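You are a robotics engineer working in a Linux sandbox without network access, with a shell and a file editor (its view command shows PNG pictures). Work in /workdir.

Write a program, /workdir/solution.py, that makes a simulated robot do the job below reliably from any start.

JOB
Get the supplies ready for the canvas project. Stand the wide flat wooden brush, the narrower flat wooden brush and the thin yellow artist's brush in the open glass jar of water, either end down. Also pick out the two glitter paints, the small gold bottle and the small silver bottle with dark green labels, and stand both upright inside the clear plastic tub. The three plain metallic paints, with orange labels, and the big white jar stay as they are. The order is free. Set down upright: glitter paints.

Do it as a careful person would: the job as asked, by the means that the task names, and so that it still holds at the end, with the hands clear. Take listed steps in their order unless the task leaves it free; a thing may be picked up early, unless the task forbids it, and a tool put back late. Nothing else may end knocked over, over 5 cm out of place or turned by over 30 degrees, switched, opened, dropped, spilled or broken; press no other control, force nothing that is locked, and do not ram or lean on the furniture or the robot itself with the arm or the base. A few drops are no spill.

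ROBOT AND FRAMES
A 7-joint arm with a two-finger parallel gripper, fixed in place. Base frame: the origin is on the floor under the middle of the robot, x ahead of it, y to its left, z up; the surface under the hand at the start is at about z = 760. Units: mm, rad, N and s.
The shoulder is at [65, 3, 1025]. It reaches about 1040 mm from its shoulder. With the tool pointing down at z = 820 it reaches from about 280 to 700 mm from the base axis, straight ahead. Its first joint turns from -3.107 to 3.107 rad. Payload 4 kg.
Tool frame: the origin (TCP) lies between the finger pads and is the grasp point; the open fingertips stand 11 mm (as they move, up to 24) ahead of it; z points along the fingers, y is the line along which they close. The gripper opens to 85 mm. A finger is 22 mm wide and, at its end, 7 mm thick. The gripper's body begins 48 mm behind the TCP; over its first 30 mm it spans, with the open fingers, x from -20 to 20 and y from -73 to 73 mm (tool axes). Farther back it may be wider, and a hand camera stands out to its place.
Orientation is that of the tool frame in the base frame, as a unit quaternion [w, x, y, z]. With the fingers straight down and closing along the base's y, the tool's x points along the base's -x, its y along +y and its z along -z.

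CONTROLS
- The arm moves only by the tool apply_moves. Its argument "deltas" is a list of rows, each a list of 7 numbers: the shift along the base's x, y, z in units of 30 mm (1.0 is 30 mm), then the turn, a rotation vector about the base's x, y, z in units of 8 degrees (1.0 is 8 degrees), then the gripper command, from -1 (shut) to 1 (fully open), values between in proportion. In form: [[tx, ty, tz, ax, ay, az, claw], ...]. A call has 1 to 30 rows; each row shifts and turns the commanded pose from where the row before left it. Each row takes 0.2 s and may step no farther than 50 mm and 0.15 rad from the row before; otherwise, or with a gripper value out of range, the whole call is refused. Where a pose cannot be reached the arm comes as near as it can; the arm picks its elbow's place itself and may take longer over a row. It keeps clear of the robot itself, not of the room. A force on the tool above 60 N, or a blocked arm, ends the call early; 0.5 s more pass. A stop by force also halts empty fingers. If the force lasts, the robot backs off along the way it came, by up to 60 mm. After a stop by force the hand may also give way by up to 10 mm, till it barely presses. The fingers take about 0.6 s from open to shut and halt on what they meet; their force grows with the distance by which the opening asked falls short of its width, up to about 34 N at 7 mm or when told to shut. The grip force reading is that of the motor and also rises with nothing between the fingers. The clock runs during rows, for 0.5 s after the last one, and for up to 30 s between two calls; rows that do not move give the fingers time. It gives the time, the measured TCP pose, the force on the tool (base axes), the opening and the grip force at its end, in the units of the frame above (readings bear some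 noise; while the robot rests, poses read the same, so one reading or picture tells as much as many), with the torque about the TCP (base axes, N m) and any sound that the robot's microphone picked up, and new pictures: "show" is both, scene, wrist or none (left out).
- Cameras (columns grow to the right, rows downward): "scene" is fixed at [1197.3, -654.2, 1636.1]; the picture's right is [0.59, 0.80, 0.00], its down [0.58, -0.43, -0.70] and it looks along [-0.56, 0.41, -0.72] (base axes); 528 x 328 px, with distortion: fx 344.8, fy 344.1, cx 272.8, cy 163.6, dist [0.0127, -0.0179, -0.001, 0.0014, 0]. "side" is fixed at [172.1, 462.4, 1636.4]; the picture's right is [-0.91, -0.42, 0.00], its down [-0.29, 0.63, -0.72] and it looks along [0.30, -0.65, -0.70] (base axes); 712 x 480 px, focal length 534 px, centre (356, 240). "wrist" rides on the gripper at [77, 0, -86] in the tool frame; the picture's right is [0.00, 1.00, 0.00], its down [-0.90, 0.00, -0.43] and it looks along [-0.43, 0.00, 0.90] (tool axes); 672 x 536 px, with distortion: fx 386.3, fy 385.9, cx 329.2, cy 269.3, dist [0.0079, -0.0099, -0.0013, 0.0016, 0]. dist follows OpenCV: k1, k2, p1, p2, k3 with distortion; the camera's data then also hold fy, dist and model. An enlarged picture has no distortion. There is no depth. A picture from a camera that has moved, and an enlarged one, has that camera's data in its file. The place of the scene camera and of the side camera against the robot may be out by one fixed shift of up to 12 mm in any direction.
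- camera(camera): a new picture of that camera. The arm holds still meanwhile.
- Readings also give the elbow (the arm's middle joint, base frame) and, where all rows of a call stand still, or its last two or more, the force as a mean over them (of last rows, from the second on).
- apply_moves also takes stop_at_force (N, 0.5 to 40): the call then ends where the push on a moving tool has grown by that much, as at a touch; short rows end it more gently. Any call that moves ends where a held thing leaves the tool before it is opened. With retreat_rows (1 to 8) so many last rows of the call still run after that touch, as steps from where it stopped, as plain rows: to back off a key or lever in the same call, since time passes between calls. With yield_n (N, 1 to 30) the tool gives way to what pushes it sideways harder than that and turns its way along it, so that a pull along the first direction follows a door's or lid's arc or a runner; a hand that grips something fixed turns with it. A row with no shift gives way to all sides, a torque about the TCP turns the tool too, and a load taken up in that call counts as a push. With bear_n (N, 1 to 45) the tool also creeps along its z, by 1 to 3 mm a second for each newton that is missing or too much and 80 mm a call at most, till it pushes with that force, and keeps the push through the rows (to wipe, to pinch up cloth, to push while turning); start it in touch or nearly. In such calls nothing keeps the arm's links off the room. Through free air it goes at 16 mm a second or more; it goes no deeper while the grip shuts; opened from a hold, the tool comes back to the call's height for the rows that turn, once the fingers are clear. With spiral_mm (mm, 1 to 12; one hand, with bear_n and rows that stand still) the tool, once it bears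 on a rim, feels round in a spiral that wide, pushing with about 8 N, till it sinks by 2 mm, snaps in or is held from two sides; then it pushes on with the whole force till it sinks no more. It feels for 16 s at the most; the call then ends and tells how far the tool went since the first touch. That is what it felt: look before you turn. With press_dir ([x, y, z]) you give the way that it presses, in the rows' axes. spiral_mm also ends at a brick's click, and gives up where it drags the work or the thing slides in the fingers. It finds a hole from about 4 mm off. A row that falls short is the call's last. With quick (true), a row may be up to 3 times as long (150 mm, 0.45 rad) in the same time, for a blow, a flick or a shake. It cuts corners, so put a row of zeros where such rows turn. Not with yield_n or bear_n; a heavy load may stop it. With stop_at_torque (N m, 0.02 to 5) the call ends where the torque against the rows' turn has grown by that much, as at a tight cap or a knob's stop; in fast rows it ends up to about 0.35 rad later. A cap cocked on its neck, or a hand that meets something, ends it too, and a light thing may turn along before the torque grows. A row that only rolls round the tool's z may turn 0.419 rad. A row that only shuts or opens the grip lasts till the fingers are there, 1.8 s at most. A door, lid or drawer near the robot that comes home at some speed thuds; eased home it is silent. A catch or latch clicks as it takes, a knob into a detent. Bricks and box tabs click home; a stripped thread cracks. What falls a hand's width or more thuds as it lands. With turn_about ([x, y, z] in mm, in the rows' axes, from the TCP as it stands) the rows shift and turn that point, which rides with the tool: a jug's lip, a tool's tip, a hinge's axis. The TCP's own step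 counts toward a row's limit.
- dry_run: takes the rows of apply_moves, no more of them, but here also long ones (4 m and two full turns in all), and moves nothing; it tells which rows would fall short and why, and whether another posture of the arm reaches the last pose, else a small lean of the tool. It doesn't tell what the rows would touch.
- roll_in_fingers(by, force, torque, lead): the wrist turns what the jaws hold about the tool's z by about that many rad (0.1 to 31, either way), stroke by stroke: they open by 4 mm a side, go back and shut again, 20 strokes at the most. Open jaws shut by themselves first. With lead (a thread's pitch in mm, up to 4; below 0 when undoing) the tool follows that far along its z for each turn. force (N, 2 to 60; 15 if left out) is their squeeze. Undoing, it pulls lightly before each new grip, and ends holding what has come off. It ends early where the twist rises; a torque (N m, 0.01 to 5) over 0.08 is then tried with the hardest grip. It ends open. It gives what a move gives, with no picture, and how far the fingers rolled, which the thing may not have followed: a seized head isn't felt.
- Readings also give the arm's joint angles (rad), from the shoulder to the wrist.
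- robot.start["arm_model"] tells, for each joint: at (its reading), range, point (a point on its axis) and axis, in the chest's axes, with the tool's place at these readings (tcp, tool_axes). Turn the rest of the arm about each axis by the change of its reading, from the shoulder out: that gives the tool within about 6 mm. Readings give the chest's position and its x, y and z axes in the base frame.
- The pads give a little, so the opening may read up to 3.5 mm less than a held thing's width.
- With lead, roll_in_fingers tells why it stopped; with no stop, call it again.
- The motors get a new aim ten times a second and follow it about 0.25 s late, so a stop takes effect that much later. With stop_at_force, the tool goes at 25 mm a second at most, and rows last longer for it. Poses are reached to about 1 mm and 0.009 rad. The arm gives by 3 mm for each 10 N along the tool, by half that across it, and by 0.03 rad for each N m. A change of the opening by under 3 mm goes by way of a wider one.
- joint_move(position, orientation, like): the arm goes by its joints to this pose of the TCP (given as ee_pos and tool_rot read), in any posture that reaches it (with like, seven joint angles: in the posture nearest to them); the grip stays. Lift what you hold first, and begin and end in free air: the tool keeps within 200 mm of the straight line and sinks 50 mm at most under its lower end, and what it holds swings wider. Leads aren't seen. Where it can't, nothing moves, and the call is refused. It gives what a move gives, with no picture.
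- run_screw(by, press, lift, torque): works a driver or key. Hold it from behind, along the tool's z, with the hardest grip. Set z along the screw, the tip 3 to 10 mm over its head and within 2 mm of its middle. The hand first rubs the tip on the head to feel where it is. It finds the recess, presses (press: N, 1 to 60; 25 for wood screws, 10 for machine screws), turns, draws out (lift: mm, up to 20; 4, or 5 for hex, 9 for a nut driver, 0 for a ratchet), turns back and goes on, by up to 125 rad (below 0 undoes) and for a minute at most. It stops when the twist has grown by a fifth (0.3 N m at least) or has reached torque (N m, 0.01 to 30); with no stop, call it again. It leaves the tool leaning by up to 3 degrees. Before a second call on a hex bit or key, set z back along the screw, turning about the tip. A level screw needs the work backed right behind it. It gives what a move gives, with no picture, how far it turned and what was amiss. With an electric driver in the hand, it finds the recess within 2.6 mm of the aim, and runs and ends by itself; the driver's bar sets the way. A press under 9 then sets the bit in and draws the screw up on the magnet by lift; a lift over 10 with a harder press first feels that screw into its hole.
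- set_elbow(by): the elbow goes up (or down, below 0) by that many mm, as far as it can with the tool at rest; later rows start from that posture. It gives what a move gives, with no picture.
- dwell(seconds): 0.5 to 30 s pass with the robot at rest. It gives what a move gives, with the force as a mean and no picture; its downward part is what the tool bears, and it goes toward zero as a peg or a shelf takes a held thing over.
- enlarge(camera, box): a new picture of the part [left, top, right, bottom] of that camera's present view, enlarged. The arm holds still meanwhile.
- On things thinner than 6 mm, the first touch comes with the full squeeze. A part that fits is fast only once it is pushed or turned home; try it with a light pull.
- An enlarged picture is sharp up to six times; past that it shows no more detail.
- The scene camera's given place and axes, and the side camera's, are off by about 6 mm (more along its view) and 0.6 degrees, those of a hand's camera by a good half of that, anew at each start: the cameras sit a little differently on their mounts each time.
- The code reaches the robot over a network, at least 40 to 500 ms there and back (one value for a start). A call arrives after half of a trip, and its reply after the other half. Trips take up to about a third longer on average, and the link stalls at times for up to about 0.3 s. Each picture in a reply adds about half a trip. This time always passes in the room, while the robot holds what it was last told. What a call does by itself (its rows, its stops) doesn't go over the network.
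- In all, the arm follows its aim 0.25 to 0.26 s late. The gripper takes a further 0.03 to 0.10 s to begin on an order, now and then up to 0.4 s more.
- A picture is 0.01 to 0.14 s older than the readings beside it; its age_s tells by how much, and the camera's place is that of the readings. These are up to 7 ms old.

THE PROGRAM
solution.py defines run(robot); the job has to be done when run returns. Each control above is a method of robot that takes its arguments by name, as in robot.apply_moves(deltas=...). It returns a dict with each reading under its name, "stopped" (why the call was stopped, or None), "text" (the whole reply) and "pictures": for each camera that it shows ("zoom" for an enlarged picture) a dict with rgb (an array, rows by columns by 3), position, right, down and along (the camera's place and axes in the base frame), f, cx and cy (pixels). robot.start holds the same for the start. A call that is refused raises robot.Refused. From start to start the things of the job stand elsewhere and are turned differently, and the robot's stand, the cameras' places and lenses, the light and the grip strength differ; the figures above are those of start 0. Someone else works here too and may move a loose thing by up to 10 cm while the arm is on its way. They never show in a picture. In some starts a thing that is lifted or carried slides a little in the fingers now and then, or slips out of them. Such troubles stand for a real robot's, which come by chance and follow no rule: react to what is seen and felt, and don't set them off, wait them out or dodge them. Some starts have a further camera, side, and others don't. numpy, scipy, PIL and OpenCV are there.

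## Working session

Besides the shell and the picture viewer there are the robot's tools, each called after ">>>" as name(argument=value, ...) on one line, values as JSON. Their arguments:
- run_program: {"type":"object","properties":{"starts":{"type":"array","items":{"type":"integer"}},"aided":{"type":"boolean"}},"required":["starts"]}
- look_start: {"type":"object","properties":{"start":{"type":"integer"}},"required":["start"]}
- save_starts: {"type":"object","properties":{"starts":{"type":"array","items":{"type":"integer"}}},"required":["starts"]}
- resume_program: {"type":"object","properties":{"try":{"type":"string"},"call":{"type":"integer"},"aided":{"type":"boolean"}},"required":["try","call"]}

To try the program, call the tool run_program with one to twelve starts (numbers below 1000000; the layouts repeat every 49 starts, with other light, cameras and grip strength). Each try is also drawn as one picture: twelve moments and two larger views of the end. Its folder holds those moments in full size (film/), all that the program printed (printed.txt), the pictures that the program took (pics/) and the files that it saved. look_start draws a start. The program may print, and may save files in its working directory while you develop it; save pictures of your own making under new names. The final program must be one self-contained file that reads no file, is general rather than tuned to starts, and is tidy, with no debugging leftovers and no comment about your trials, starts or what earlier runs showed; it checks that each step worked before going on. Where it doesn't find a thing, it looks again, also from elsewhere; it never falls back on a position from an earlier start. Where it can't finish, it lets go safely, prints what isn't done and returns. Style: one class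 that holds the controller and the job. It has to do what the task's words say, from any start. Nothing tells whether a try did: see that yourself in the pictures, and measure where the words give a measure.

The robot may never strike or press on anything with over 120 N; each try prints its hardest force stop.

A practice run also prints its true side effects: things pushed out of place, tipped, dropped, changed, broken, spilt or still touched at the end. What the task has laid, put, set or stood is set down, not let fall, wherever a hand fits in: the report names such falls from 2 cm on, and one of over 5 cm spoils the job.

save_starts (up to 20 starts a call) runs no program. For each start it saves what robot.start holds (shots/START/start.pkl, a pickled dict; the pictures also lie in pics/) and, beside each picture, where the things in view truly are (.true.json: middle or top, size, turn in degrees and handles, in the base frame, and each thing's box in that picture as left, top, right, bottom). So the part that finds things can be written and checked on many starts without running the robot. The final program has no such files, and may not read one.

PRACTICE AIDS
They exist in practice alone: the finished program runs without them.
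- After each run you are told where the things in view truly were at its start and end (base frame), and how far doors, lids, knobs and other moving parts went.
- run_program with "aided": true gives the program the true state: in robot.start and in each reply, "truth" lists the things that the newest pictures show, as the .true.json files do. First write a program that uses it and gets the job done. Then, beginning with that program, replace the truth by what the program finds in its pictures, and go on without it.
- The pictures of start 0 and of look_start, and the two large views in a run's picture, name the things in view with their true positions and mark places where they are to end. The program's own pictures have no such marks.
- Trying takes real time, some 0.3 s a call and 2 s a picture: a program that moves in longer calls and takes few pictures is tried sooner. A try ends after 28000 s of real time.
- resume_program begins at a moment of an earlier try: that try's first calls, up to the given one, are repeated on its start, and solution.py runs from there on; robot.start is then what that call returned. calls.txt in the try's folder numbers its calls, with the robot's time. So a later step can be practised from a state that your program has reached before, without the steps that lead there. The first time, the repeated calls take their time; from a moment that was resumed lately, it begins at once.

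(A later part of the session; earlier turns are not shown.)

```bash
cd /workdir; sed -n 420,830p solution.py
```

```text
        clear &= np.linalg.norm(offset - share[..., None] * ray[..., :2], axis=-1) > radius
    return clear


def probe(view, image, points):
    """What one of the view's maps shows at these points, and zero where they are hidden."""
    values = sample(image, project(view, points))
    return values * in_sight(view, points)[..., None] if view.columns else values


def edge_map(view, blur):
    """Each pixel's edge direction as a double angle, nearly independent of contrast."""
    blur = 0.8 * 1.5 ** max(0, round(np.log(blur / 0.8) / np.log(1.5)))
    if blur not in view.edge_maps:
        smooth = cv2.GaussianBlur(view.rgb, None, blur)
        slope = (cv2.Sobel(smooth, -1, 1, 0) + 1j * cv2.Sobel(smooth, -1, 0, 1)) * np.float32(blur / 8)
        power = (abs(slope) ** 2).mean(2) + 2.5
        edges = (slope ** 2).mean(2) / np.sqrt(power * cv2.GaussianBlur(power, None, 3 * blur))
        view.edge_maps[blur] = np.dstack([edges.real, edges.imag, np.ones_like(power)]) * view.cues[..., :1]
    return view.edge_maps[blur]


def match(shape, poses, views, blur=0.8):
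    """How well the views show the shape at each pose; blur is the tolerance in mm."""
    flat = poses.reshape(-1, 6).astype(np.float32)
    if len(flat) > 4000:
        parts = np.array_split(flat, len(flat) // 2000)
        return np.concatenate([match(shape, part, views, blur) for part in parts]).reshape(poses.shape[:-1])
    axes, origin = body_axes(flat).astype(np.float32), flat[:, None, :3]
    edge = shown = colour = spotted = 0
    for view in views:
        if shape.is_round:
            left = unit(np.cross(view.eye - flat[:, :3], axes[:, 0]) + 1e-6)
            axes = np.stack([axes[:, 0], left, np.cross(axes[:, 0], left)], 1)
        points = origin + shape.edges @ axes
        way = project(view, points + shape.tangents @ axes) - project(view, points)
        way = way[..., 0] + 1j * way[..., 1]
        way = way ** 2 / (abs(way) ** 2 + 1e-9)
        scale = view.focal / np.median(np.linalg.norm(points[:, 0] - view.eye, axis=1))
        found = probe(view, edge_map(view, blur * scale), points)
        edge = edge - (found[..., 0] * way.real + found[..., 1] * way.imag).mean(1)
        shown = shown + found[..., 2].mean(1)
        cues = probe(view, view.cues, origin + shape.spots @ axes)
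        colour = colour + (cues * shape.weights).sum((1, 2))
        spotted = spotted + cues[..., SEEN].mean(1)
    return (edge / np.maximum(shown, 0.7) + colour / np.maximum(spotted, 0.7)).reshape(poses.shape[:-1])


def distinct(a, b, spacing):
    return apart(a, b) > spacing or np.cos(a[3] - b[3]) < 0.9


def climb(shape, views, poses, spread, rounds, blur):
    """Move each pose to the nearest best match. Gives (score, pose) pairs, the best first."""
    rng = np.random.default_rng(0)
    for shrink in np.geomspace(1, 0.08, rounds):
        steps = rng.normal(size=(12 * np.count_nonzero(spread), 6)) * spread * shrink
        steps[0] = 0
        trials = poses[:, None] + steps
        scores = match(shape, trials, views, max(0.7, blur * shrink))
        poses = trials[np.arange(len(poses)), scores.argmax(1)]
    return sorted(zip(scores.max(1), poses), key=lambda pair: -pair[0])


def locate(shape, views, starts, count=6, spacing=15, spread=(3, 3, 0, 0, 0, 0), rounds=12):
    peaks = []
    for pose in starts[np.argsort(-match(shape, starts, views, 2.2))[:3000]]:
        if len(peaks) < count and all(distinct(pose, peak, spacing) for peak in peaks):
            peaks.append(pose)
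    return climb(shape, views, np.array(peaks), np.array(spread), rounds, 2.2)


def locate_lying(shape, views, centre, reach):
    """Search a disc for a thing that lies or leans in one of its usual rests."""
    starts = []
    for height, pitch in shape.rests:
        poses = grid(make_pose(centre, height, 0, rad(pitch)), reach, shape.step)
        for number, (offset, cue) in enumerate(shape.marks):
            if number == 1:
                poses = turned(poses, np.arange(0, 2 * np.pi, 1.75 * shape.step / shape.half))
            points = poses[:, :3] + offset * body_axes(poses)[:, 0]
            cues = sum(probe(view, view.cues, points) for view in views)
            poses = poses[cues[:, cue] > 0.4 * np.maximum(cues[:, SEEN], 1)]
        starts.extend(poses)
    if not starts:
        return []
    spread = np.array([3, 3, 4, 0.04, 0.06, 0 if shape.is_round else 0.1])
    rough = locate(shape, views, np.array(starts), 10, 10, spread, 16)
    return climb(shape, views, np.array([pose for _, pose in rough[:5]]), spread / 2, 20, 1.0)


def behind(views, white_jar, bottles=()):
    """The views, with what the white jar and these upright bottles hide left out."""
    columns = [(white_jar, 57, white_jar[2] + 132)] + [(pose, 19, pose[2] + 52) for pose in bottles]
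    return [changed(view, columns=columns) for view in views]


def locate_bottles(views, stand, tub, white_jar):
    """The five paints, as far as they stand upright on the stand or in the tub."""
    starts = grid(stand, 160, 4)
    starts[:, 2] = np.where(apart(starts, tub) < 55, TUB_FLOOR, STAND_FLOOR) + BOTTLE.half + 1
    bottles = []
    for _, pose in locate(BOTTLE, views, starts[apart(starts, white_jar) > 62], 12, 20):
        side_views = [view for view in views if apart(view.eye, pose) > 45]
        if match(BOTTLE, pose, side_views) > 0.6 and all(apart(pose, other) > 31 for other in bottles):
            bottles.append(pose)
    return bottles[:5]


def underside(bottle):
    return bottle[..., 2] - 50 * abs(np.sin(bottle[..., 4])) - 17.5 * np.cos(bottle[..., 4])


def settle(bottle, views, floor):
    """Refit a fallen bottle so that it lies flat on the floor, or else rests on something just above it."""
    shifts, tilts, fits = np.arange(-9, 10, 3), bottle[4] + rad(np.arange(-24, 25, 6)), []
    for lift, pitches, demerit in ((0, [0], 0), (1, tilts, 0.04), (6, tilts, 0.07), (13, tilts, 0.11)):
        starts = make_pose(bottle, 0, bottle[3], 0) + combinations(shifts, shifts, [0], [-0.12, 0, 0.12], pitches, [0])
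        starts[:, 2] = floor + lift - underside(starts)
        best = starts[np.argsort(-match(FALLEN, starts, views, 1.5))[:3]]
        score, pose = climb(FALLEN, views, best, np.array([1.5, 1.5, 0.5, 0.04, 0.02 if lift else 0, 0]), 14, 1.0)[0]
        fits.append((score - demerit, pose))
    return max(fits, key=lambda fit: fit[0])


def settle_either_way(bottle, views, floor):
    """On dark ground only the outline tells at which end the black cap is, so that counts extra."""
    other_way = end_for_end(shifted(bottle, -23 * body_axes(bottle)[0]))
    fits = [settle(guess, views, floor) for guess in (bottle, other_way)]
    return max(((score + match(CAP_OUTLINE, pose, views), pose) for score, pose in fits), key=lambda fit: fit[0])


def read_label(bottle, views):
    """How much an upright bottle sparkles, and how much green and orange label it shows."""
    heights, along = np.arange(19, -44, -0.75), body_axes(bottle)[0]
    angles = rad(np.linspace(-60, 60, 48))[:, None]
    sparkle, green_area, orange_area = 1e-3, 0, 0
    for view in views:
        side = unit(np.cross(along, view.eye - bottle[:3]))
        wall = 17.3 * (np.cos(angles) * np.cross(side, along) + np.sin(angles) * side)
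        points = bottle[:3] + wall + heights[:, None, None] * along
        clear = probe(view, view.cues, points)[..., SEEN] > 0.9
        wall = sample(view.colour, project(view, points))
        red, green, blue = np.log(cv2.GaussianBlur(wall, None, 1) + 0.03).transpose(2, 0, 1)
        orange_area = max(orange_area, (clear & (red - 1.5 * green + 0.5 * blue > 0.16) & (red > -1.4)).mean())
        green_area = max(green_area, (clear & (green - red > 0.14) & (green - blue > -0.05) & (green < -0.5)).mean())
        grain = speckle(np.log(wall.mean(2) + 0.05), 2)
        grain = abs(grain[clear & (heights > 0)[:, None]])
        if grain.size:
            sparkle = max(sparkle, np.median(grain) * min(1, grain.size / 1100) ** 0.4)
    return sparkle, ramp(green_area, 0.005, 0.03), ramp(orange_area, 0.005, 0.025)


# ---------------------------------------------------------------- grasps

def best_grasp(poses, holds, demerits, openings, grip, obstacles, missed=(), floor=None):
    """The reachable grasp with the most room, unlike those that missed.

    Without a floor, the fingertips may meet what lies below.
    """
    hands = hand_for(poses, holds)
    usable = ease(hands) > -0.1
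    if floor is not None:
        usable &= lowest_point(hands, openings[-1]) > floor - 4
    demerits = demerits - 4 * np.minimum(ease(hands), ease(shifted(hands, UP * 110))).clip(max=0)
    for hand in missed:
        alike = abs(body_axes(hands) - body_axes(hand)).max((1, 2)) < 0.15
        demerits = demerits + 3 * (alike & (np.linalg.norm((hands - hand)[:, :3], axis=1) < 8))
    if not usable.any():
        return SimpleNamespace(room=-np.inf, merit=-np.inf)
    hands, holds, demerits = hands[usable], holds[usable], demerits[usable]
    ways_out = np.tile(UP, (len(hands), 1)) if is_upright(poses[0]) else body_axes(hands)[:, 2]
    options = []
    for narrowing, opening in enumerate(openings):
        room = clearance(hands, opening, obstacles)
        if not is_upright(poses[0]):
            room = np.minimum(room, clearance(hands + np.pad(35 * ways_out, ((0, 0), (0, 3))), opening, obstacles))
        if floor is not None:
            room = np.minimum(room, 2 * (lowest_point(hands, opening) - floor))
        merit = np.minimum(room, 3) + 0.4 * np.minimum(room, 8) - demerits - 1.5 * narrowing
        i = merit.argmax()
        options.append(SimpleNamespace(hand=hands[i], hold=holds[i].copy(), way_out=ways_out[i], opening=opening,
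                                       grip=grip, room=room[i], merit=merit[i], slant=np.zeros(3), rise=50))
    return max(options, key=lambda option: option.merit)


def brush_lean(pose):
    """At a brush that lies flat, the fingertips have to stand flat on the ground."""
    return rad(6) if abs(pose[4]) > rad(8) else 0


def brush_grasp(shape, pose, obstacles, missed=()):
    """By the edges of the handle, so far up that the fingers stay outside the jar."""
    slides = np.array([0, -5, 5, 10])
    holds = combinations(shape.half / 2 + slides, [brush_lean(pose)], [finger_tip(shape.grip) - 11])
    return best_grasp(np.tile(pose, (len(holds), 1)), holds, 0.1 * abs(slides), shape.openings, shape.grip,
                      obstacles, missed)


def brush_pinch(shape, pose, obstacles, missed=()):
    """By whichever part of the handle has the most room, to slide the brush aside."""
    options = []
    for offset in range(5, 76, 10):
        width = 2 * shape.shell[abs(shape.shell[:, 0] - offset) < 11, 1].max()
        holds = np.array([[offset, brush_lean(pose), finger_tip(width) - 8]])
        options.append(best_grasp(pose[None], holds, 0.01 * offset, (width + 11, width + 6), width, obstacles, missed))
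    return max(options, key=lambda option: option.merit)


def brush_press(pose, obstacles):
    """The shut fingertips on a brush's handle, to draw it aside."""
    holds = combinations([35, 20, 50, 65, 0, -20], [rad(6)], [finger_tip(0) + 4])
    return best_grasp(np.tile(pose, (len(holds), 1)), holds, 0.05 * abs(holds[:, 0] - 35), [0], 0,
                      obstacles[obstacles[:, 2] > pose[2] + 40])


def bottle_grasp(pose, obstacles, missed=()):
    """An upright bottle by its cap, from above and from the robot's side."""
    turn, offset, lean, ahead = combinations(rad(np.arange(-70, 71, 5)), [39, 42],
                                             rad(np.arange(20, 71, 5)), [13, 17]).T
    poses = pose + (bearing(pose) - pose[3] + turn)[:, None] * np.eye(6)[5]
    demerits = abs(turn) + 1.5 * abs(lean - rad(60)) + 0.3 * (offset - 39) + 0.3 * (ahead - 13)
    return best_grasp(poses, np.c_[offset, lean, ahead], demerits, (38, 35), 29, obstacles, missed)


def fits_tub(offset, lean):
    """Whether a bottle held so can be stood in the tub."""
    return (lean > rad(15)) & (offset + 40 * lean > 38)


def gap_round(bottle, obstacles):
    spine = bottle[:3] + np.arange(-40, 41, 10)[:, None] * body_axes(bottle)[0]
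    return np.linalg.norm(obstacles[:, None] - spine, axis=-1).min(initial=50) - 17.5


def slant_of_lift(pose, grasp, obstacles):
    """The level shift that keeps a lying bottle, as it is lifted, clear of what overhangs it."""
    def room(slant):
        steps = [slant * min(1, rise / 50) + UP * rise for rise in (20, 35, 50, 65)]
        hands = np.array([shifted(grasp.hand, step) for step in steps])
        gaps = [gap_round(shifted(pose, step), obstacles) for step in steps]
        return min(5, *gaps, *clearance(hands, grasp.grip, obstacles))

    return max((reach * level(heading) for reach in (0, 15, 30) for heading in rad(np.arange(0, 360, 45))), key=room)


def fallen_grasp(pose, obstacles, missed=()):
    """A lying bottle by its cap or its body, if possible so that it can go straight into the tub.

    With the hand turned the other way round, the bottle counts as pointing to its foot.
    """
    options = []
    for offsets, openings, grip in (([39], (40, 35), 29), ([-36, -24, -12, 0, 12], (46, 41), 35)):
        for sign, facing, leans in ((1, pose, np.arange(-70, 71, 10)), (-1, end_for_end(pose), np.arange(-70, 1, 10))):
            bank, offset, lean, ahead = combinations(rad(np.arange(-40, 41, 8)), np.multiply(sign, offsets),
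                                                     rad(leans), [15, 19]).T
            demerits = (2 * abs(bank) + 0.5 * abs(lean - rad(40)) + 0.01 * abs(offset) + 0.3 * (ahead - 15)
                        + 3 * ~fits_tub(offset, lean))
            options.append(best_grasp(facing + bank[:, None] * np.eye(6)[5], np.c_[offset, lean, ahead], demerits,
                                      openings, grip, obstacles, missed, underside(pose)))
    grasp = max(options, key=lambda option: option.merit)
    return grasp if grasp.room < 0 else changed(grasp, slant=slant_of_lift(pose, grasp, obstacles))


def astride(pose, obstacles):
    """Both fingertips on the back of a lying bottle, to slide it along."""
    bank, offset, lean = combinations(rad(np.arange(-24, 25, 8)), [-35, -15, 5], rad(np.arange(-70, 71, 10))).T
    poses = pose + bank[:, None] * np.eye(6)[5]
    poses[:, :3] += (12.7 + 11 * abs(np.sin(lean)))[:, None] * body_axes(poses)[:, 2]
    return best_grasp(poses, np.c_[offset, lean, 0 * lean + finger_tip(24)],
                      4 * abs(bank) + abs(lean) + 0.05 * abs(offset + 15), [24], 24, obstacles, (), underside(pose))


def slide_for_room(pose, obstacles):
    """The free shift of a lying bottle that leaves the most room to grasp it."""
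    least = min(gap_round(pose, obstacles), 0) - 2.5
    shifts = [reach * level(heading) for reach in (15, 30, 45) for heading in rad(np.arange(0, 360, 30))]
    free = [shift for shift in shifts
            if all(gap_round(shifted(pose, shift * third / 3), obstacles) > least for third in (1, 2, 3))]
    return max(free, key=lambda shift: fallen_grasp(shifted(pose, shift), obstacles).merit, default=None)


class SupplyJob:
    """The controller and the job. A step that goes wrong raises RuntimeError and is tried afresh."""

    def __init__(self, robot):
        self.robot = robot
        self.read(robot.start)
        self.aim, self.opening = self.hand, 85.0
        self.mount, self.white = np.zeros(6), np.full(3, 200, np.float32)
        self.stand = self.jar = self.cloth = self.jar_heading = None
        self.held = self.let_go_at = self.doubted = None
        self.glitter_bar, self.spots_in_tub, self.missed = -4.4, [], []

    # ------------------------------------------------------------ moving

    def read(self, reply):
        w, x, y, z = reply["tool_rot"]
        axes = TOOL @ Rotation.from_quat([x, y, z, w]).as_matrix().T
        self.hand, self.width = pose_from(np.array(reply["ee_pos"], float), axes), reply["width"]

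    def rows(self, targets, step):
        rows, last = [], self.aim
        for target in targets:
            shift = (target - last)[:3]
            turn = Rotation.from_matrix(body_axes(target).T @ body_axes(last)).as_rotvec()
            count = int(max(np.linalg.norm(shift), 320 * np.linalg.norm(turn)) / step) + 1
            rows += [np.r_[shift / count / 30, turn / count / rad(8), self.opening / 42.5 - 1].tolist()] * count
            last = target
        return rows

    def can_go(self, *targets):
        return "would fall short" not in self.robot.dry_run(deltas=self.rows(targets, 120)[:30])

    def check_held(self):
        if self.held and self.width < 2.5:
            name, self.held, self.let_go_at = self.held.shape.name, None, self.hand
            raise RuntimeError(f"the {name} slipped out of the fingers")

    def move(self, targets, step, **options):
        """Go straight from target to target. Gives why the arm ended short of the last, or None."""
        rows = self.rows(targets, step)
        for first in range(0, len(rows), 30):
            reply = self.robot.apply_moves(deltas=rows[first:first + 30], **options)
            self.read(reply)
            halt = reply["stopped"] or next((key for key in reply if key.startswith("out of reach")), None)
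            if halt:
                break
        self.aim = self.hand if halt else targets[-1]
        self.check_held()
        return halt

    def go(self, *targets, step=35):
        halt = self.move(targets, step)
        if halt:
            raise RuntimeError(f"a move ended early ({halt})")

    def touch(self, *targets, step=3, force=2):
        """Go on until the hand, or what it holds, meets something. Tells whether it did."""
        halt = self.move(targets, step, stop_at_force=force)
        if halt and halt.startswith("out of reach"):
            raise RuntimeError("a place is out of reach")
        return bool(halt)

    def grip(self, opening):
        self.opening = float(opening)
        self.move([self.aim] * 2, 35)

    def swing(self, target):
        """Go by the joints to a posture with the elbow up and the wrist far from its ends, if there is a way."""
        side, turn = bearing(target[:3] - SHOULDER), wrist_turn(target)
        like = [side, 0.2, 0, 1.3, 0, 1.3, turn] if turn > -2.3 else [side - 0.3, 0.3, 0.4, 1.5, -0.2, 1.3, -2.6]
        x, y, z, w = Rotation.from_matrix((TOOL @ body_axes(target)).T).as_quat().tolist()
        try:
            reply = self.robot.joint_move(position=target[:3].tolist(), orientation=[w, x, y, z],
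                                          like=[float(angle) for angle in like])
        except self.robot.Refused:
            return
        self.read(reply)
        self.aim = self.hand if reply["stopped"] else target
        self.check_held()
        if reply["stopped"]:
            raise RuntimeError(f"a move ended early ({reply['stopped']})")

    def arc_to(self, target):
        """Poses that lead round the robot, and turn the wrist the way that it can go."""
        ends = [np.r_[bearing(p), np.hypot(*p[:2]), p[2], wrist_turn(p), p[4:]] for p in (self.aim, target)]
        return [np.r_[radius * level(side)[:2], z, side + turn, pitch, bank]
                for side, radius, z, turn, pitch, bank in np.linspace(*ends, 5)[1:]]

    def rise(self, height):
        for _ in range(2):
            if self.aim[2] >= height - 1 or not self.move([raised(self.aim, height)], 35):
                break
        if self.hand[2] < min(height, 1020) - 10:
            raise RuntimeError("the hand can't rise clear")

    def fly(self, target, *then, height=CRUISE):
        """Go over everything to a pose, in a posture from which the poses after it can be reached."""
        for attempt in range(3):
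            by_joints = attempt > 0 or not self.held
            height = CRUISE if by_joints else height
            self.rise(height)
            if attempt == 2:
                for pose in (self.aim, target):
                    self.move(self.arc_to(drawn_in(pose)), 35)
            if by_joints:
                self.swing(raised(target, height))
            way = self.arc_to(raised(target, height))
            if self.can_go(*way, target, *then):
                return self.go(*way, target)
        raise RuntimeError("a place is out of reach")

    def approach(self, target):
        if self.touch(target, step=8, force=6):
            self.go(lifted(self.aim, 40), step=10)
            raise RuntimeError("something is in the hand's way")

    def pick(self, shape, pose, grasp, allowed_short):
        """Close in along the grasp's way, shut the fingers and check what they hold.

        Fingertips that meet the ground are eased off it, except at a thing so thin that they would ride over it.
        """
        near = lifted(shifted(grasp.hand, 30 * grasp.way_out), 0)
        self.missed.append(grasp.hand)
        self.approach(near)
        if self.touch(grasp.hand, force=3) and grasp.grip > 10:
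            self.go(shifted(self.aim, grasp.way_out), step=3)
        short = max(0, (self.hand - grasp.hand)[:3] @ grasp.way_out)
        if short < allowed_short:
            self.grip(0)
```

```bash
cd /workdir; sed -n 830,1241p solution.py
```

```text
            self.grip(0)
            if abs(self.width - grasp.grip) < 4:
                hold = grasp.hold + short * np.eye(3)[0 if is_upright(pose) else 2]
                self.held = SimpleNamespace(shape=shape, hold=hold, origin=pose, taken_at=self.aim)
                self.go(lifted(shifted(self.aim, grasp.slant), grasp.rise), step=min(15, 2 * grasp.rise))
                return self.missed.clear()
            self.grip(grasp.opening)
        self.go(near, step=10)
        raise RuntimeError(f"the fingers missed the {shape.name}")

    def drag(self, fingers, way_out, shift):
        """Press the fingertips lightly on a thing, draw it along and lift them off."""
        self.grip(fingers.opening)
        self.fly(lifted(shifted(fingers.hand, 60 * way_out), 0), fingers.hand)
        self.approach(shifted(fingers.hand, 14 * way_out))
        if self.touch(shifted(fingers.hand, -6 * way_out), step=2):
            self.move([shifted(self.aim, shift)], 2, bear_n=3, press_dir=(-way_out).tolist())
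        self.go(lifted(shifted(self.aim, 70 * way_out), 0))

    def release(self, way_out, margin):
        self.held, self.let_go_at = None, self.hand
        self.grip(self.width + margin)
        self.go(lifted(shifted(self.aim, 70 * way_out), 0), step=15)

    def set_aside(self, where_taken=False):
        """Stand a bottle back where it stood; lay anything else on the bare table in front of the cloth."""
        is_bottle, hand = self.held.shape is BOTTLE, self.held.taken_at
        if not (where_taken or is_upright(self.held.origin)):
            front = bearing(self.cloth)
            ways = combinations([0, 90, -90, 180, -180, 270, -270], rad([-90, -60, -120]))
            poses = np.array([make_pose(self.cloth - 235 * level(front) + side * level(front + np.pi / 2),
                                        TABLE + (18 if is_bottle else 4), front + turn, 0) for side, turn in ways])
            hands = hand_for(poses, self.held.hold)
            hand = hands[np.argmax(apart(poses, self.jar).clip(max=280) + 500 * ease(hands).clip(max=0.1))]
        self.fly(lifted(hand, 110), hand)
        if not self.touch(lifted(hand, 30), step=8, force=4):
            self.touch(shifted(hand, UP * -12))
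        self.release(UP, 10 if is_bottle else 24)

    # ------------------------------------------------------------ seeing

    def snap(self):
        self.move([self.aim] * 2, 35)
        return dict(self.robot.camera(camera="wrist")["pictures"]["wrist"], hand=self.hand, width=self.width)

    def zoom(self, shot, target, half):
        view = self.view(shot)
        centre = project(view, target)
        reach = np.array([1, 0.75]) * half * view.focal / np.linalg.norm(target - view.eye)
        box = np.clip(np.r_[centre - reach, centre + reach], 0, shot["rgb"].shape[1::-1] * 2)
        picture = self.robot.enlarge(camera="wrist", box=box.astype(int).tolist())["pictures"]["zoom"]
        return dict(picture, hand=self.hand, width=self.width)

    def view(self, shot):
        return make_view(shot, self.mount, self.white)

    def look(self, target, back, side, height, turn=0.0, then=()):
        """Take a picture of the target from a place behind and beside it, or as near to that as is easy."""
        heading = bearing(target) + turn
        for shift in (0, -40, 40, -80, 80, -130, 130, -190, 190, -260):
            eye = (target * [1, 1, 0] + UP * height + shift * level(bearing(target))
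                   - back * level(heading) + side * level(heading + np.pi / 2))
            pitch = np.arctan2(height - target[2], (target - eye) @ level(heading)) - LENS_TILT - np.pi / 2
            hand = make_pose(eye, height, heading, pitch)
            hand = shifted(hand, -LENS @ body_axes(hand))
            if min(ease(hand), ease(raised(hand, CRUISE))) > 0:
                break
        if not self.held and self.opening < 85:
            self.rise(CRUISE)
            self.grip(85)
        self.fly(hand, *then, height=1040)
        return self.snap()

    def scan(self, *shapes):
        """Sweep the table until the stand or the jar, or both, are seen. Gives their poses and the pictures."""
        shots = []
        for sides in ([0, -40, -80], [40, 80, -120], [-20, -60, 20]):
            shots += [self.look(590 * level(rad(side)) + UP * TABLE, 140, 0, 1340) for side in sides]
            views, found = [self.view(shot) for shot in shots], []
            for shape in shapes:
                height, nearest, farthest = (STAND_FLOOR, 600, 1100) if shape is STAND else (TABLE, 220, 820)
                starts = grid(make_pose([0, 0], height), farthest, 7)
                starts = starts[(np.hypot(starts[:, 0], starts[:, 1]) > nearest) & (starts[:, 0] > -150)]
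                found.append(locate(shape, views, starts, 10)[0])
            if all(score > 0.5 for score, _ in found):
                return [pose for _, pose in found], shots
        raise RuntimeError(" or ".join(f"the {shape.name}" for shape in shapes) + " can't be seen")

    def confirm(self, shape, pose, least_score):
        """See from close by that a thing hasn't moved, unless it was found at this very place twice over."""
        spread = (1.5, 1.5, 0, 0.01, 0, 0)
        score, seen = locate(shape, [self.view(self.snap())], grid(pose, 4, 2), 2, 3, spread)[0]
        if score > least_score:
            return seen
        if self.doubted is not None and apart(self.doubted, pose) < 4:
            return pose
        self.doubted = pose
        raise RuntimeError(f"the {shape.name} is no longer where it was")

    def look_round_stand(self, zoomed=False):
        middle, shots, close_ups = self.stand[:3] + UP * 40, [], []
        for back, height, turn in ((205, 1130, 0.72), (85, 1170, 0), (205, 1130, -0.72)):
            shots.append(self.look(middle, back, 0, height, turn))
            if zoomed:
                close_ups.append(self.zoom(shots[-1], middle + UP * 10, 185))
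        return shots, close_ups

    def look_down(self, place):
        return [self.look(place[:3] * [1, 1, 0] + UP * 780, 15, side, 1115) for side in (80, -80)]

    def survey(self):
        """Find the stand and the jar, and learn how the camera sits and what white looks like."""
        (self.stand, self.jar), shots = self.scan(STAND, JAR)
        self.cloth = self.stand[:3] * [1, 1, 0] - 235 * level(bearing(self.stand)) + UP * 780
        shots = sorted(shots, key=lambda shot: apart(shot["hand"], self.cloth))[:2]
        shots += self.look_round_stand()[0] + [self.look(self.cloth, -130, 0, 1100, -np.pi)]
        shots += self.look_down(self.cloth)
        self.mount, self.white = fit_mount(shots), cloth_white(shots[-1]["rgb"])
        return True

    # ------------------------------------------------------------ brushes

    def search(self, place):
        """The brushes that lie about a place, or lean on the stand, by name."""
        views = [self.view(shot) for shot in self.look_down(place)]
        fits = [(score, pose, shape) for shape in BRUSHES for score, pose in locate_lying(shape, views, place, 210)]
        found = {}
        for score, pose, shape in sorted(fits, key=lambda fit: -fit[0]):
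            rests = pose[2] + shape.half * abs(np.sin(pose[4])) < TABLE + 50 or apart(pose, self.stand) < 290
            if (score > 1.25 and rests and shape.name not in found and apart(pose, self.jar) > 50
                    and all(distinct(pose, other, 14) for _, other in found.values())):
                found[shape.name] = shape, np.r_[pose[:5], pose[5] * (pose[2] > TABLE + 14)]
        return found

    def find_brush(self, shape):
        """Look where the hand last let go, on the cloth, and all along the way to the jar."""
        places = [] if self.let_go_at is None else [self.let_go_at[:3]]
        places += [*np.linspace(self.cloth, self.jar[:3], 4), self.stand[:3]]
        searched = []
        for place in places:
            if all(apart(place, other) > 90 for other in searched):
                searched.append(place)
                found = self.search(place)
                if shape.name in found and apart(found[shape.name][1], place) > 110:
                    found = self.search(found[shape.name][1])
                if shape.name in found:
                    return found
        return {}

    def make_room(self, shape, pose, obstacles):
        """Slide a brush to its freer side: held where the fingers fit round it, or else under their tips."""
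        left = level(pose[3] + np.pi / 2)
        way = max((left, -left), key=lambda w: brush_grasp(shape, shifted(pose, 18 * w), obstacles).room)
        pinch = brush_pinch(shape, pose, obstacles, self.missed)
        fingers = brush_press(shifted(pose, 2 * way), obstacles)
        if pinch.merit > -2.5:
            self.pick_brush(shape, pose, changed(pinch, slant=18 * way, rise=3))
            self.release(pinch.way_out, 10)
        elif fingers.room > 0:
            self.drag(fingers, fingers.way_out, 26 * way)
        else:
            raise RuntimeError(f"the fingers have no room at the {shape.name}")

    def pick_brush(self, shape, pose, grasp):
        above = shifted(grasp.hand, 60 * grasp.way_out + UP * 40)
        self.grip(grasp.opening)
        self.fly(above, grasp.hand, lifted(grasp.hand, 110))
        seen, left = self.confirm(shape, pose, 1.1), level(pose[3] + np.pi / 2)
        grasp.hand = shifted(grasp.hand, left * ((seen - pose)[:3] @ left) / 2)
        self.pick(shape, pose, grasp, 13)

    def refit_hold(self, view):
        """See how far the brush has slid or turned in the fingers."""
        changes = combinations(np.arange(-15, 41, 1.5), rad(np.arange(-12, 61, 2)), [0, 4, 8])
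        holds = self.held.hold + changes
        axes = body_axes(self.hand)
        in_hand = changed(view, eye=axes @ (view.eye - self.hand[:3]), matrix=view.matrix @ axes.T)
        scores = np.max([match(self.held.shape, shifted(pose_in_hand(holds), [0, side, 0]), [in_hand], 0.5)
                         for side in (-1, 0, 1)], 0)
        best = np.argmax(scores - abs(changes) @ [0.008, 1.2, 0.015])
        if scores[best] < 0.6 or not rad(-8) < holds[best, 1] < rad(65):
            raise RuntimeError(f"the {self.held.shape.name} sits badly in the fingers")
        self.held.hold = holds[best]

    def over_jar(self, heading, offset, height):
        """The hand's pose with the brush's foot at this offset from the jar's axis, leaning away from the hand."""
        pose = make_pose(self.jar[:3] + offset * level(heading), height, heading, rad(-76))
        return hand_for(shifted(pose, self.held.shape.half * body_axes(pose)[0]), self.held.hold)

    def sight_jar(self):
        """With the brush in hand, choose the side to come from and find the jar anew. Gives the heading."""
        for side, height in ((85, 1175), (-85, 1175), (120, 1290), (85, 1175), (-85, 1175), (85, 1175)):
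            turns = rad(np.arange(-100, 1, 5))
            headings = bearing(self.jar) + turns
            merit = np.min([[ease(self.over_jar(h, 0, z)) for h in headings] for z in (JAR_FLOOR, 905)], 0)
            if self.jar_heading is not None:
                merit = np.minimum(merit, 0.15) - 0.1 * abs(headings - self.jar_heading)
            best = merit.argmax()
            way_in = [self.over_jar(headings[best], 0, z) for z in (905, JAR_FLOOR - 10)]
            view = self.view(self.look(self.jar[:3] + UP * 60, 32, side, height, turns[best], way_in))
            self.refit_hold(view)
            score, jar = locate(JAR, [view], grid(self.jar, 140, 4))[0]
            if score > 0.45:
                moved, self.jar = apart(jar, self.jar), jar
                if moved < 25:
                    return headings[best]
            elif height > 1200:
                (self.jar,), _ = self.scan(JAR)
        raise RuntimeError("the water jar can't be made out")

    def put_in_jar(self):
        for entry in (-5, -14, 5):
            heading, seat = self.sight_jar(), -self.held.shape.seat
            self.go(self.over_jar(heading, entry - 50, 905), self.over_jar(heading, entry, 905))
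            self.refit_hold(self.view(self.snap()))
            hover, bottom = self.over_jar(heading, entry, 905), self.over_jar(heading, seat, JAR_FLOOR)
            self.go(hover, step=10)
            if not self.touch(self.over_jar(heading, entry, 850), shifted(bottom, UP * 25), step=8):
                self.touch(shifted(bottom, UP * -15))
            if self.hand[2] < bottom[2] + 45:
                self.jar_heading = heading
                return self.release(body_axes(self.hand)[2], 14)
            self.go(raised(self.aim, hover[2] + 10), step=15)
        raise RuntimeError(f"the {self.held.shape.name} doesn't go into the jar")

    def stand_brush(self, shape):
        """One step toward having this brush in the jar. Tells whether it is there."""
        found = self.find_brush(shape)
        if not found:
            if self.let_go_at is not None and apart(self.let_go_at, self.jar) < 45:
                return True
            raise RuntimeError(f"the {shape.name} can't be seen")
        _, pose = found.pop(shape.name)
        obstacles = surfaces([*found.values(), (JAR, self.jar), (STAND, self.stand)])
        grasp = brush_grasp(shape, pose, obstacles, self.missed)
        if grasp.room < 0.5:
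            self.make_room(shape, pose, obstacles)
            return False
        self.pick_brush(shape, pose, grasp)
        self.put_in_jar()
        return shape.name not in self.search(self.jar)

    # ------------------------------------------------------------ glitter paints

    def read_stand(self):
        """The tub, the white jar and the upright bottles, each with how much it looks like glitter."""
        shots, close_ups = self.look_round_stand(zoomed=True)
        views, close_ups = [self.view(shot) for shot in shots], [self.view(shot) for shot in close_ups]
        starts = grid(self.stand, 140, 4)
        fits = [locate(STAND, views, starts)[0], locate(TUB, views, starts)[0],
                locate(WHITE_JAR, views, turned(starts, rad([0, 30, 60])), spread=(3, 3, 0, 0.2, 0, 0))[0]]
        if min(score for score, _ in fits) < 0.5:
            (self.stand,), _ = self.scan(STAND)
            raise RuntimeError("the stand, the tub or the white jar can't be made out")
        self.stand, tub, white_jar = (pose for _, pose in fits)
        bottles, rated = locate_bottles(views, self.stand, tub, white_jar), []
        for pose in bottles:
            others = [other for other in bottles if other is not pose]
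            sparkle, green, orange = read_label(pose, behind(close_ups, white_jar, others))
            rated.append(SimpleNamespace(pose=pose, glitter=np.log(sparkle) + 0.5 * green - 0.8 * orange))
        rated.sort(key=lambda bottle: -bottle.glitter)
        if len(rated) == 5:
            self.glitter_bar = (rated[1].glitter + rated[2].glitter) / 2
        return tub, white_jar, rated, views

    def find_fallen(self, stand_views, white_jar, upright):
        """Look for a fallen glitter paint where the hand last let go, then on the stand, then round it."""
        def views_at(place):
            return behind([self.view(shot) for shot in self.look_down(place)], white_jar, upright)

        places = [] if self.let_go_at is None else [self.let_go_at[:3]]
        places += [self.stand[:3] + reach * level(bearing(self.stand) + rad(turn))
                   for reach, turn in ((0, 0), (250, 180), (280, 100), (280, -100), (490, 160), (490, -160))]
        found, best = [], 0.95
        for place in places:
            views = behind(stand_views, white_jar, upright) + views_at(place)
            for _, pose in locate_lying(FALLEN, views, place, 230):
                if match(FALLEN_OUTLINE, pose, views) > 0.33 and all(apart(pose, other) > 28 for other in upright):
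                    if apart(pose, place) > 60:
                        views = views[:-2] + views_at(pose)
                    floor = STAND_FLOOR if apart(pose, self.stand) < 175 else TABLE
                    score, pose = settle_either_way(pose, views, floor)
                    if score > best and match(FALLEN_OUTLINE, pose, views) > 0.36:
                        found, best = [pose], score
                    break
            if best > 1.3:
                break
        return found

    def pick_bottle(self, pose, grasp):
        above = lifted(shifted(grasp.hand, 30 * grasp.way_out), 50)
        self.grip(grasp.opening)
        self.fly(above, grasp.hand, lifted(grasp.hand, 110))
        self.confirm(CAP if is_upright(pose) else FALLEN, pose, 0.6)
        self.pick(BOTTLE, pose, grasp, min(7, 48.5 - grasp.hold[0]) if is_upright(pose) else 4)

    def slide_bottle(self, pose, obstacles):
        fingers, shift = astride(pose, obstacles), slide_for_room(pose, obstacles)
        if fingers.room < -1 or shift is None:
            raise RuntimeError("the fingers have no room at the fallen glitter paint")
        self.drag(fingers, UP, shift)

    def place_in_tub(self, tub, inside, obstacles):
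        """The pose for the held bottle that leaves the most room, the first one at the far side."""
        radius, angle, turn = combinations([22, 29], rad(np.arange(0, 360, 20)), rad(np.arange(-40, 41, 20))).T
        poses = np.array([make_pose(tub[:3] + r * level(bearing(tub) + a), TUB_FLOOR + BOTTLE.half, bearing(tub) + t)
                          for r, a, t in zip(radius, angle, turn)])
        hands = hand_for(poses, self.held.hold)
        gap = np.min([apart(poses, other) - 35 for other in inside] + [radius * 0 + 8], 0)
        room = np.minimum(gap, clearance(hands, self.width + 10, obstacles))
        room[ease(shifted(hands, UP * 90)) < 0] = -np.inf
        best = np.argmax(room + np.cos(angle) * (-1 if inside else 1) - abs(turn) - 0.3 * radius)
        if room[best] < 1:
            raise RuntimeError("there is no room in the tub")
        return poses[best]

    def put_in_tub(self, tub, inside, obstacles):
        pose = self.place_in_tub(tub, inside, obstacles)
        hand, origin = hand_for(pose, self.held.hold), self.held.origin
        way = np.linspace(origin[:3], pose[:3], 30)
        beneath = obstacles[apart(obstacles[:, None], way).min(1) < 28, 2]
        lift = beneath.max(initial=TUB_FLOOR + 28) + 22 - TUB_FLOOR
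        self.fly(shifted(hand, UP * lift), hand, height=hand[2] + lift if is_upright(origin) else CRUISE)
        score, seen = locate(TUB, [self.view(self.snap())], grid(tub, 130, 4))[0]
        if score > 0.6 and apart(seen, tub) > 10:
            raise RuntimeError("the tub has moved")
        if not self.touch(shifted(hand, UP * 22), step=8, force=3):
            self.touch(shifted(hand, UP * -12))
        if self.hand[2] > hand[2] + 25:
            raise RuntimeError("the glitter paint doesn't go down into the tub")
        self.spots_in_tub.append(pose - tub)
        self.release(UP, 10)

    def stand_glitter(self):
        """One step toward having both glitter paints set down upright in the tub. Tells whether they are."""
        tub, white_jar, bottles, views = self.read_stand()
        glitter = [bottle.pose for bottle in bottles[:2] if bottle.glitter > self.glitter_bar]
        known = [bottle.pose for bottle in bottles]
        if len(glitter) < 2:
            fallen = self.find_fallen(views, white_jar, known)
            glitter, known = glitter + fallen, known + fallen
        loose = [pose for pose in glitter
                 if pose[4] > rad(-84) or all(apart(pose - tub, spot) > 16 for spot in self.spots_in_tub)]
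        if len(glitter) == 2 and not loose:
            return True
        choices = []
        for pose in [pose for pose in loose if apart(pose, tub) < 40] or loose:
            things = [(BOTTLE, other) for other in known if other is not pose]
            obstacles = surfaces(things + [(STAND, self.stand), (TUB, tub), (WHITE_JAR, white_jar), (JAR, self.jar)])
            plan = bottle_grasp if is_upright(pose) else fallen_grasp
            choices.append((plan(pose, obstacles[apart(obstacles, pose) < 260], self.missed), pose, obstacles))
        if not choices:
            raise RuntimeError("a glitter paint can't be seen")
        grasp, pose, obstacles = max(choices, key=lambda choice: choice[0].merit)
        if grasp.room < 0 and not is_upright(pose):
            self.slide_bottle(pose, obstacles[apart(obstacles, pose) < 260])
            return False
        if grasp.room < -2:
            raise RuntimeError("the fingers have no room at the glitter paint")
        self.pick_bottle(pose, grasp)
        inside = [other for other in known if other is not pose and apart(other, tub) < 50]
        if fits_tub(*grasp.hold[:2]):
            self.put_in_tub(tub, inside, obstacles)
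        else:
            self.set_aside()
        return False

    # ------------------------------------------------------------ the job

    def get_clear(self):
        """Put down what the hand holds and lift the hand out of the way."""
        for attempt in range(3):
            try:
                if self.held:
                    self.set_aside(where_taken=attempt > 0)
                return self.rise(CRUISE)
            except (RuntimeError, self.robot.Refused) as trouble:
                print(f"While getting clear: {trouble}")
        return None

    def persist(self, tries, step, *arguments):
        """Repeat a step until it reports success, but not once it keeps failing in the same way."""
        self.let_go_at, troubles = None, []
        for _ in range(tries):
            try:
                if step(*arguments):
                    return True
                troubles = []
            except (RuntimeError, self.robot.Refused) as trouble:
                print(f"Setback: {trouble}")
                self.get_clear()
                troubles.append(str(trouble))
                if troubles[-4:].count(troubles[-1]) == 4:
                    break
        return False

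    def run(self):
        if not self.persist(2, self.survey):
            print("Not done: the stand and the water jar weren't both found, so nothing was moved.")
            return
        left_over = BRUSHES
        for tries in (8, 4):
            left_over = [shape for shape in left_over if not self.persist(tries, self.stand_brush, shape)]
        undone = [f"the {shape.name} is not in the jar" for shape in left_over]
        if not self.persist(14, self.stand_glitter):
            undone.append("the glitter paints are not both upright in the tub")
        self.get_clear()
        print("Not done: " + "; ".join(undone) + "." if undone else "Done.")


def run(robot):
    SupplyJob(robot).run()
```

```bash
cd /workdir; ls; ls dev; cat dev/mk.sh; ls shots | head -80; ls runs/033_start42 runs/033_start42/pics | head -150
```

```text
dev
pics
runs
shots
solution.py
start0
a.png
b.png
base.py
base4.py
cal.pkl
common.py
drift.py
exp3.py
exp4.py
exp5.py
final.py
final_v1.py
final_v2.py
final_v3.py
final_v4.py
final_v5.py
final_v6.py
final_v7.py
final_v8.py
final_v9.py
lg.sh
mk.sh
mk_fall.py
patch.py
scores.py
sh.py
sv.py
t_b2.py
t_b3.py
t_bot.py
t_br.py
t_brush.py
t_cal.py
t_cap.py
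t_cap2.py
t_cls.py
t_cue.py
t_fall.py
t_flat.py
t_flip.py
t_flip2.py
t_gap.py
t_gr.py
t_hand.py
t_jar.py
t_jar2.py
t_lean.py
t_ly.py
t_ov.py
t_pic.py
t_plan.py
t_plan2.py
t_rev.py
t_round.py
t_rz.py
t_sl.py
t_sp.py
t_sp2.py
t_v.py
t_v2.py
t_waist.py
t_wj.py
t_x.py
vision.py
vision_old.py
vt.py
vt2.py
vt3.py
x1.py
x2.py
x3.py
x4.py
x5.py
x6.py
#!/bin/bash
cd /workdir/dev; cat final.py patch.py $@ > ../solution.py; python3 -c "import sys; sys.path.insert(0,'/workdir'); import solution" 
0
1
10
11
12
13
14
15
16
17
18
19
2
20
21
22
23
24
25
26
27
28
29
3
4
5
6
7
8
9
runs/033_start42:
calls.txt
film
film.png
pics
printed.txt
solution.py

runs/033_start42/pics:
000_scene.json
000_scene.png
000_side.json
000_side.png
000_wrist.json
000_wrist.png
006_wrist.json
006_wrist.png
012_wrist.json
012_wrist.png
018_wrist.json
018_wrist.png
024_wrist.json
024_wrist.png
031_wrist.json
031_wrist.png
038_wrist.json
038_wrist.png
045_wrist.json
045_wrist.png
052_wrist.json
052_wrist.png
059_wrist.json
059_wrist.png
067_wrist.json
067_wrist.png
074_wrist.json
074_wrist.png
083_wrist.json
083_wrist.png
094_wrist.json
094_wrist.png
098_wrist.json
098_wrist.png
113_wrist.json
113_wrist.png
120_wrist.json
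120_wrist.png
127_wrist.json
127_wrist.png
133_wrist.json
133_wrist.png
142_wrist.json
142_wrist.png
158_wrist.json
158_wrist.png
164_wrist.json
164_wrist.png
173_wrist.json
173_wrist.png
183_wrist.json
183_wrist.png
186_wrist.json
186_wrist.png
199_wrist.json
199_wrist.png
206_wrist.json
206_wrist.png
213_wrist.json
213_wrist.png
219_wrist.json
219_wrist.png
227_wrist.json
227_wrist.png
237_wrist.json
237_wrist.png
240_wrist.json
240_wrist.png
253_wrist.json
253_wrist.png
259_wrist.json
259_wrist.png
266_wrist.json
266_wrist.png
267_zoom.json
267_zoom.png
273_wrist.json
273_wrist.png
274_zoom.json
274_zoom.png
281_wrist.json
281_wrist.png
282_zoom.json
282_zoom.png
289_wrist.json
289_wrist.png
299_wrist.json
299_wrist.png
311_wrist.json
311_wrist.png
312_zoom.json
312_zoom.png
318_wrist.json
318_wrist.png
319_zoom.json
319_zoom.png
325_wrist.json
325_wrist.png
326_zoom.json
326_zoom.png
333_wrist.json
333_wrist.png
334_zoom.json
334_zoom.png
340_wrist.json
340_wrist.png
341_zoom.json
341_zoom.png
347_wrist.json
347_wrist.png
348_zoom.json
348_zoom.png
355_wrist.json
355_wrist.png
356_zoom.json
356_zoom.png
362_wrist.json
362_wrist.png
363_zoom.json
363_zoom.png
369_wrist.json
369_wrist.png
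370_zoom.json
370_zoom.png
377_wrist.json
377_wrist.png
378_zoom.json
378_zoom.png
384_wrist.json
384_wrist.png
385_zoom.json
385_zoom.png
391_wrist.json
391_wrist.png
392_zoom.json
392_zoom.png
```

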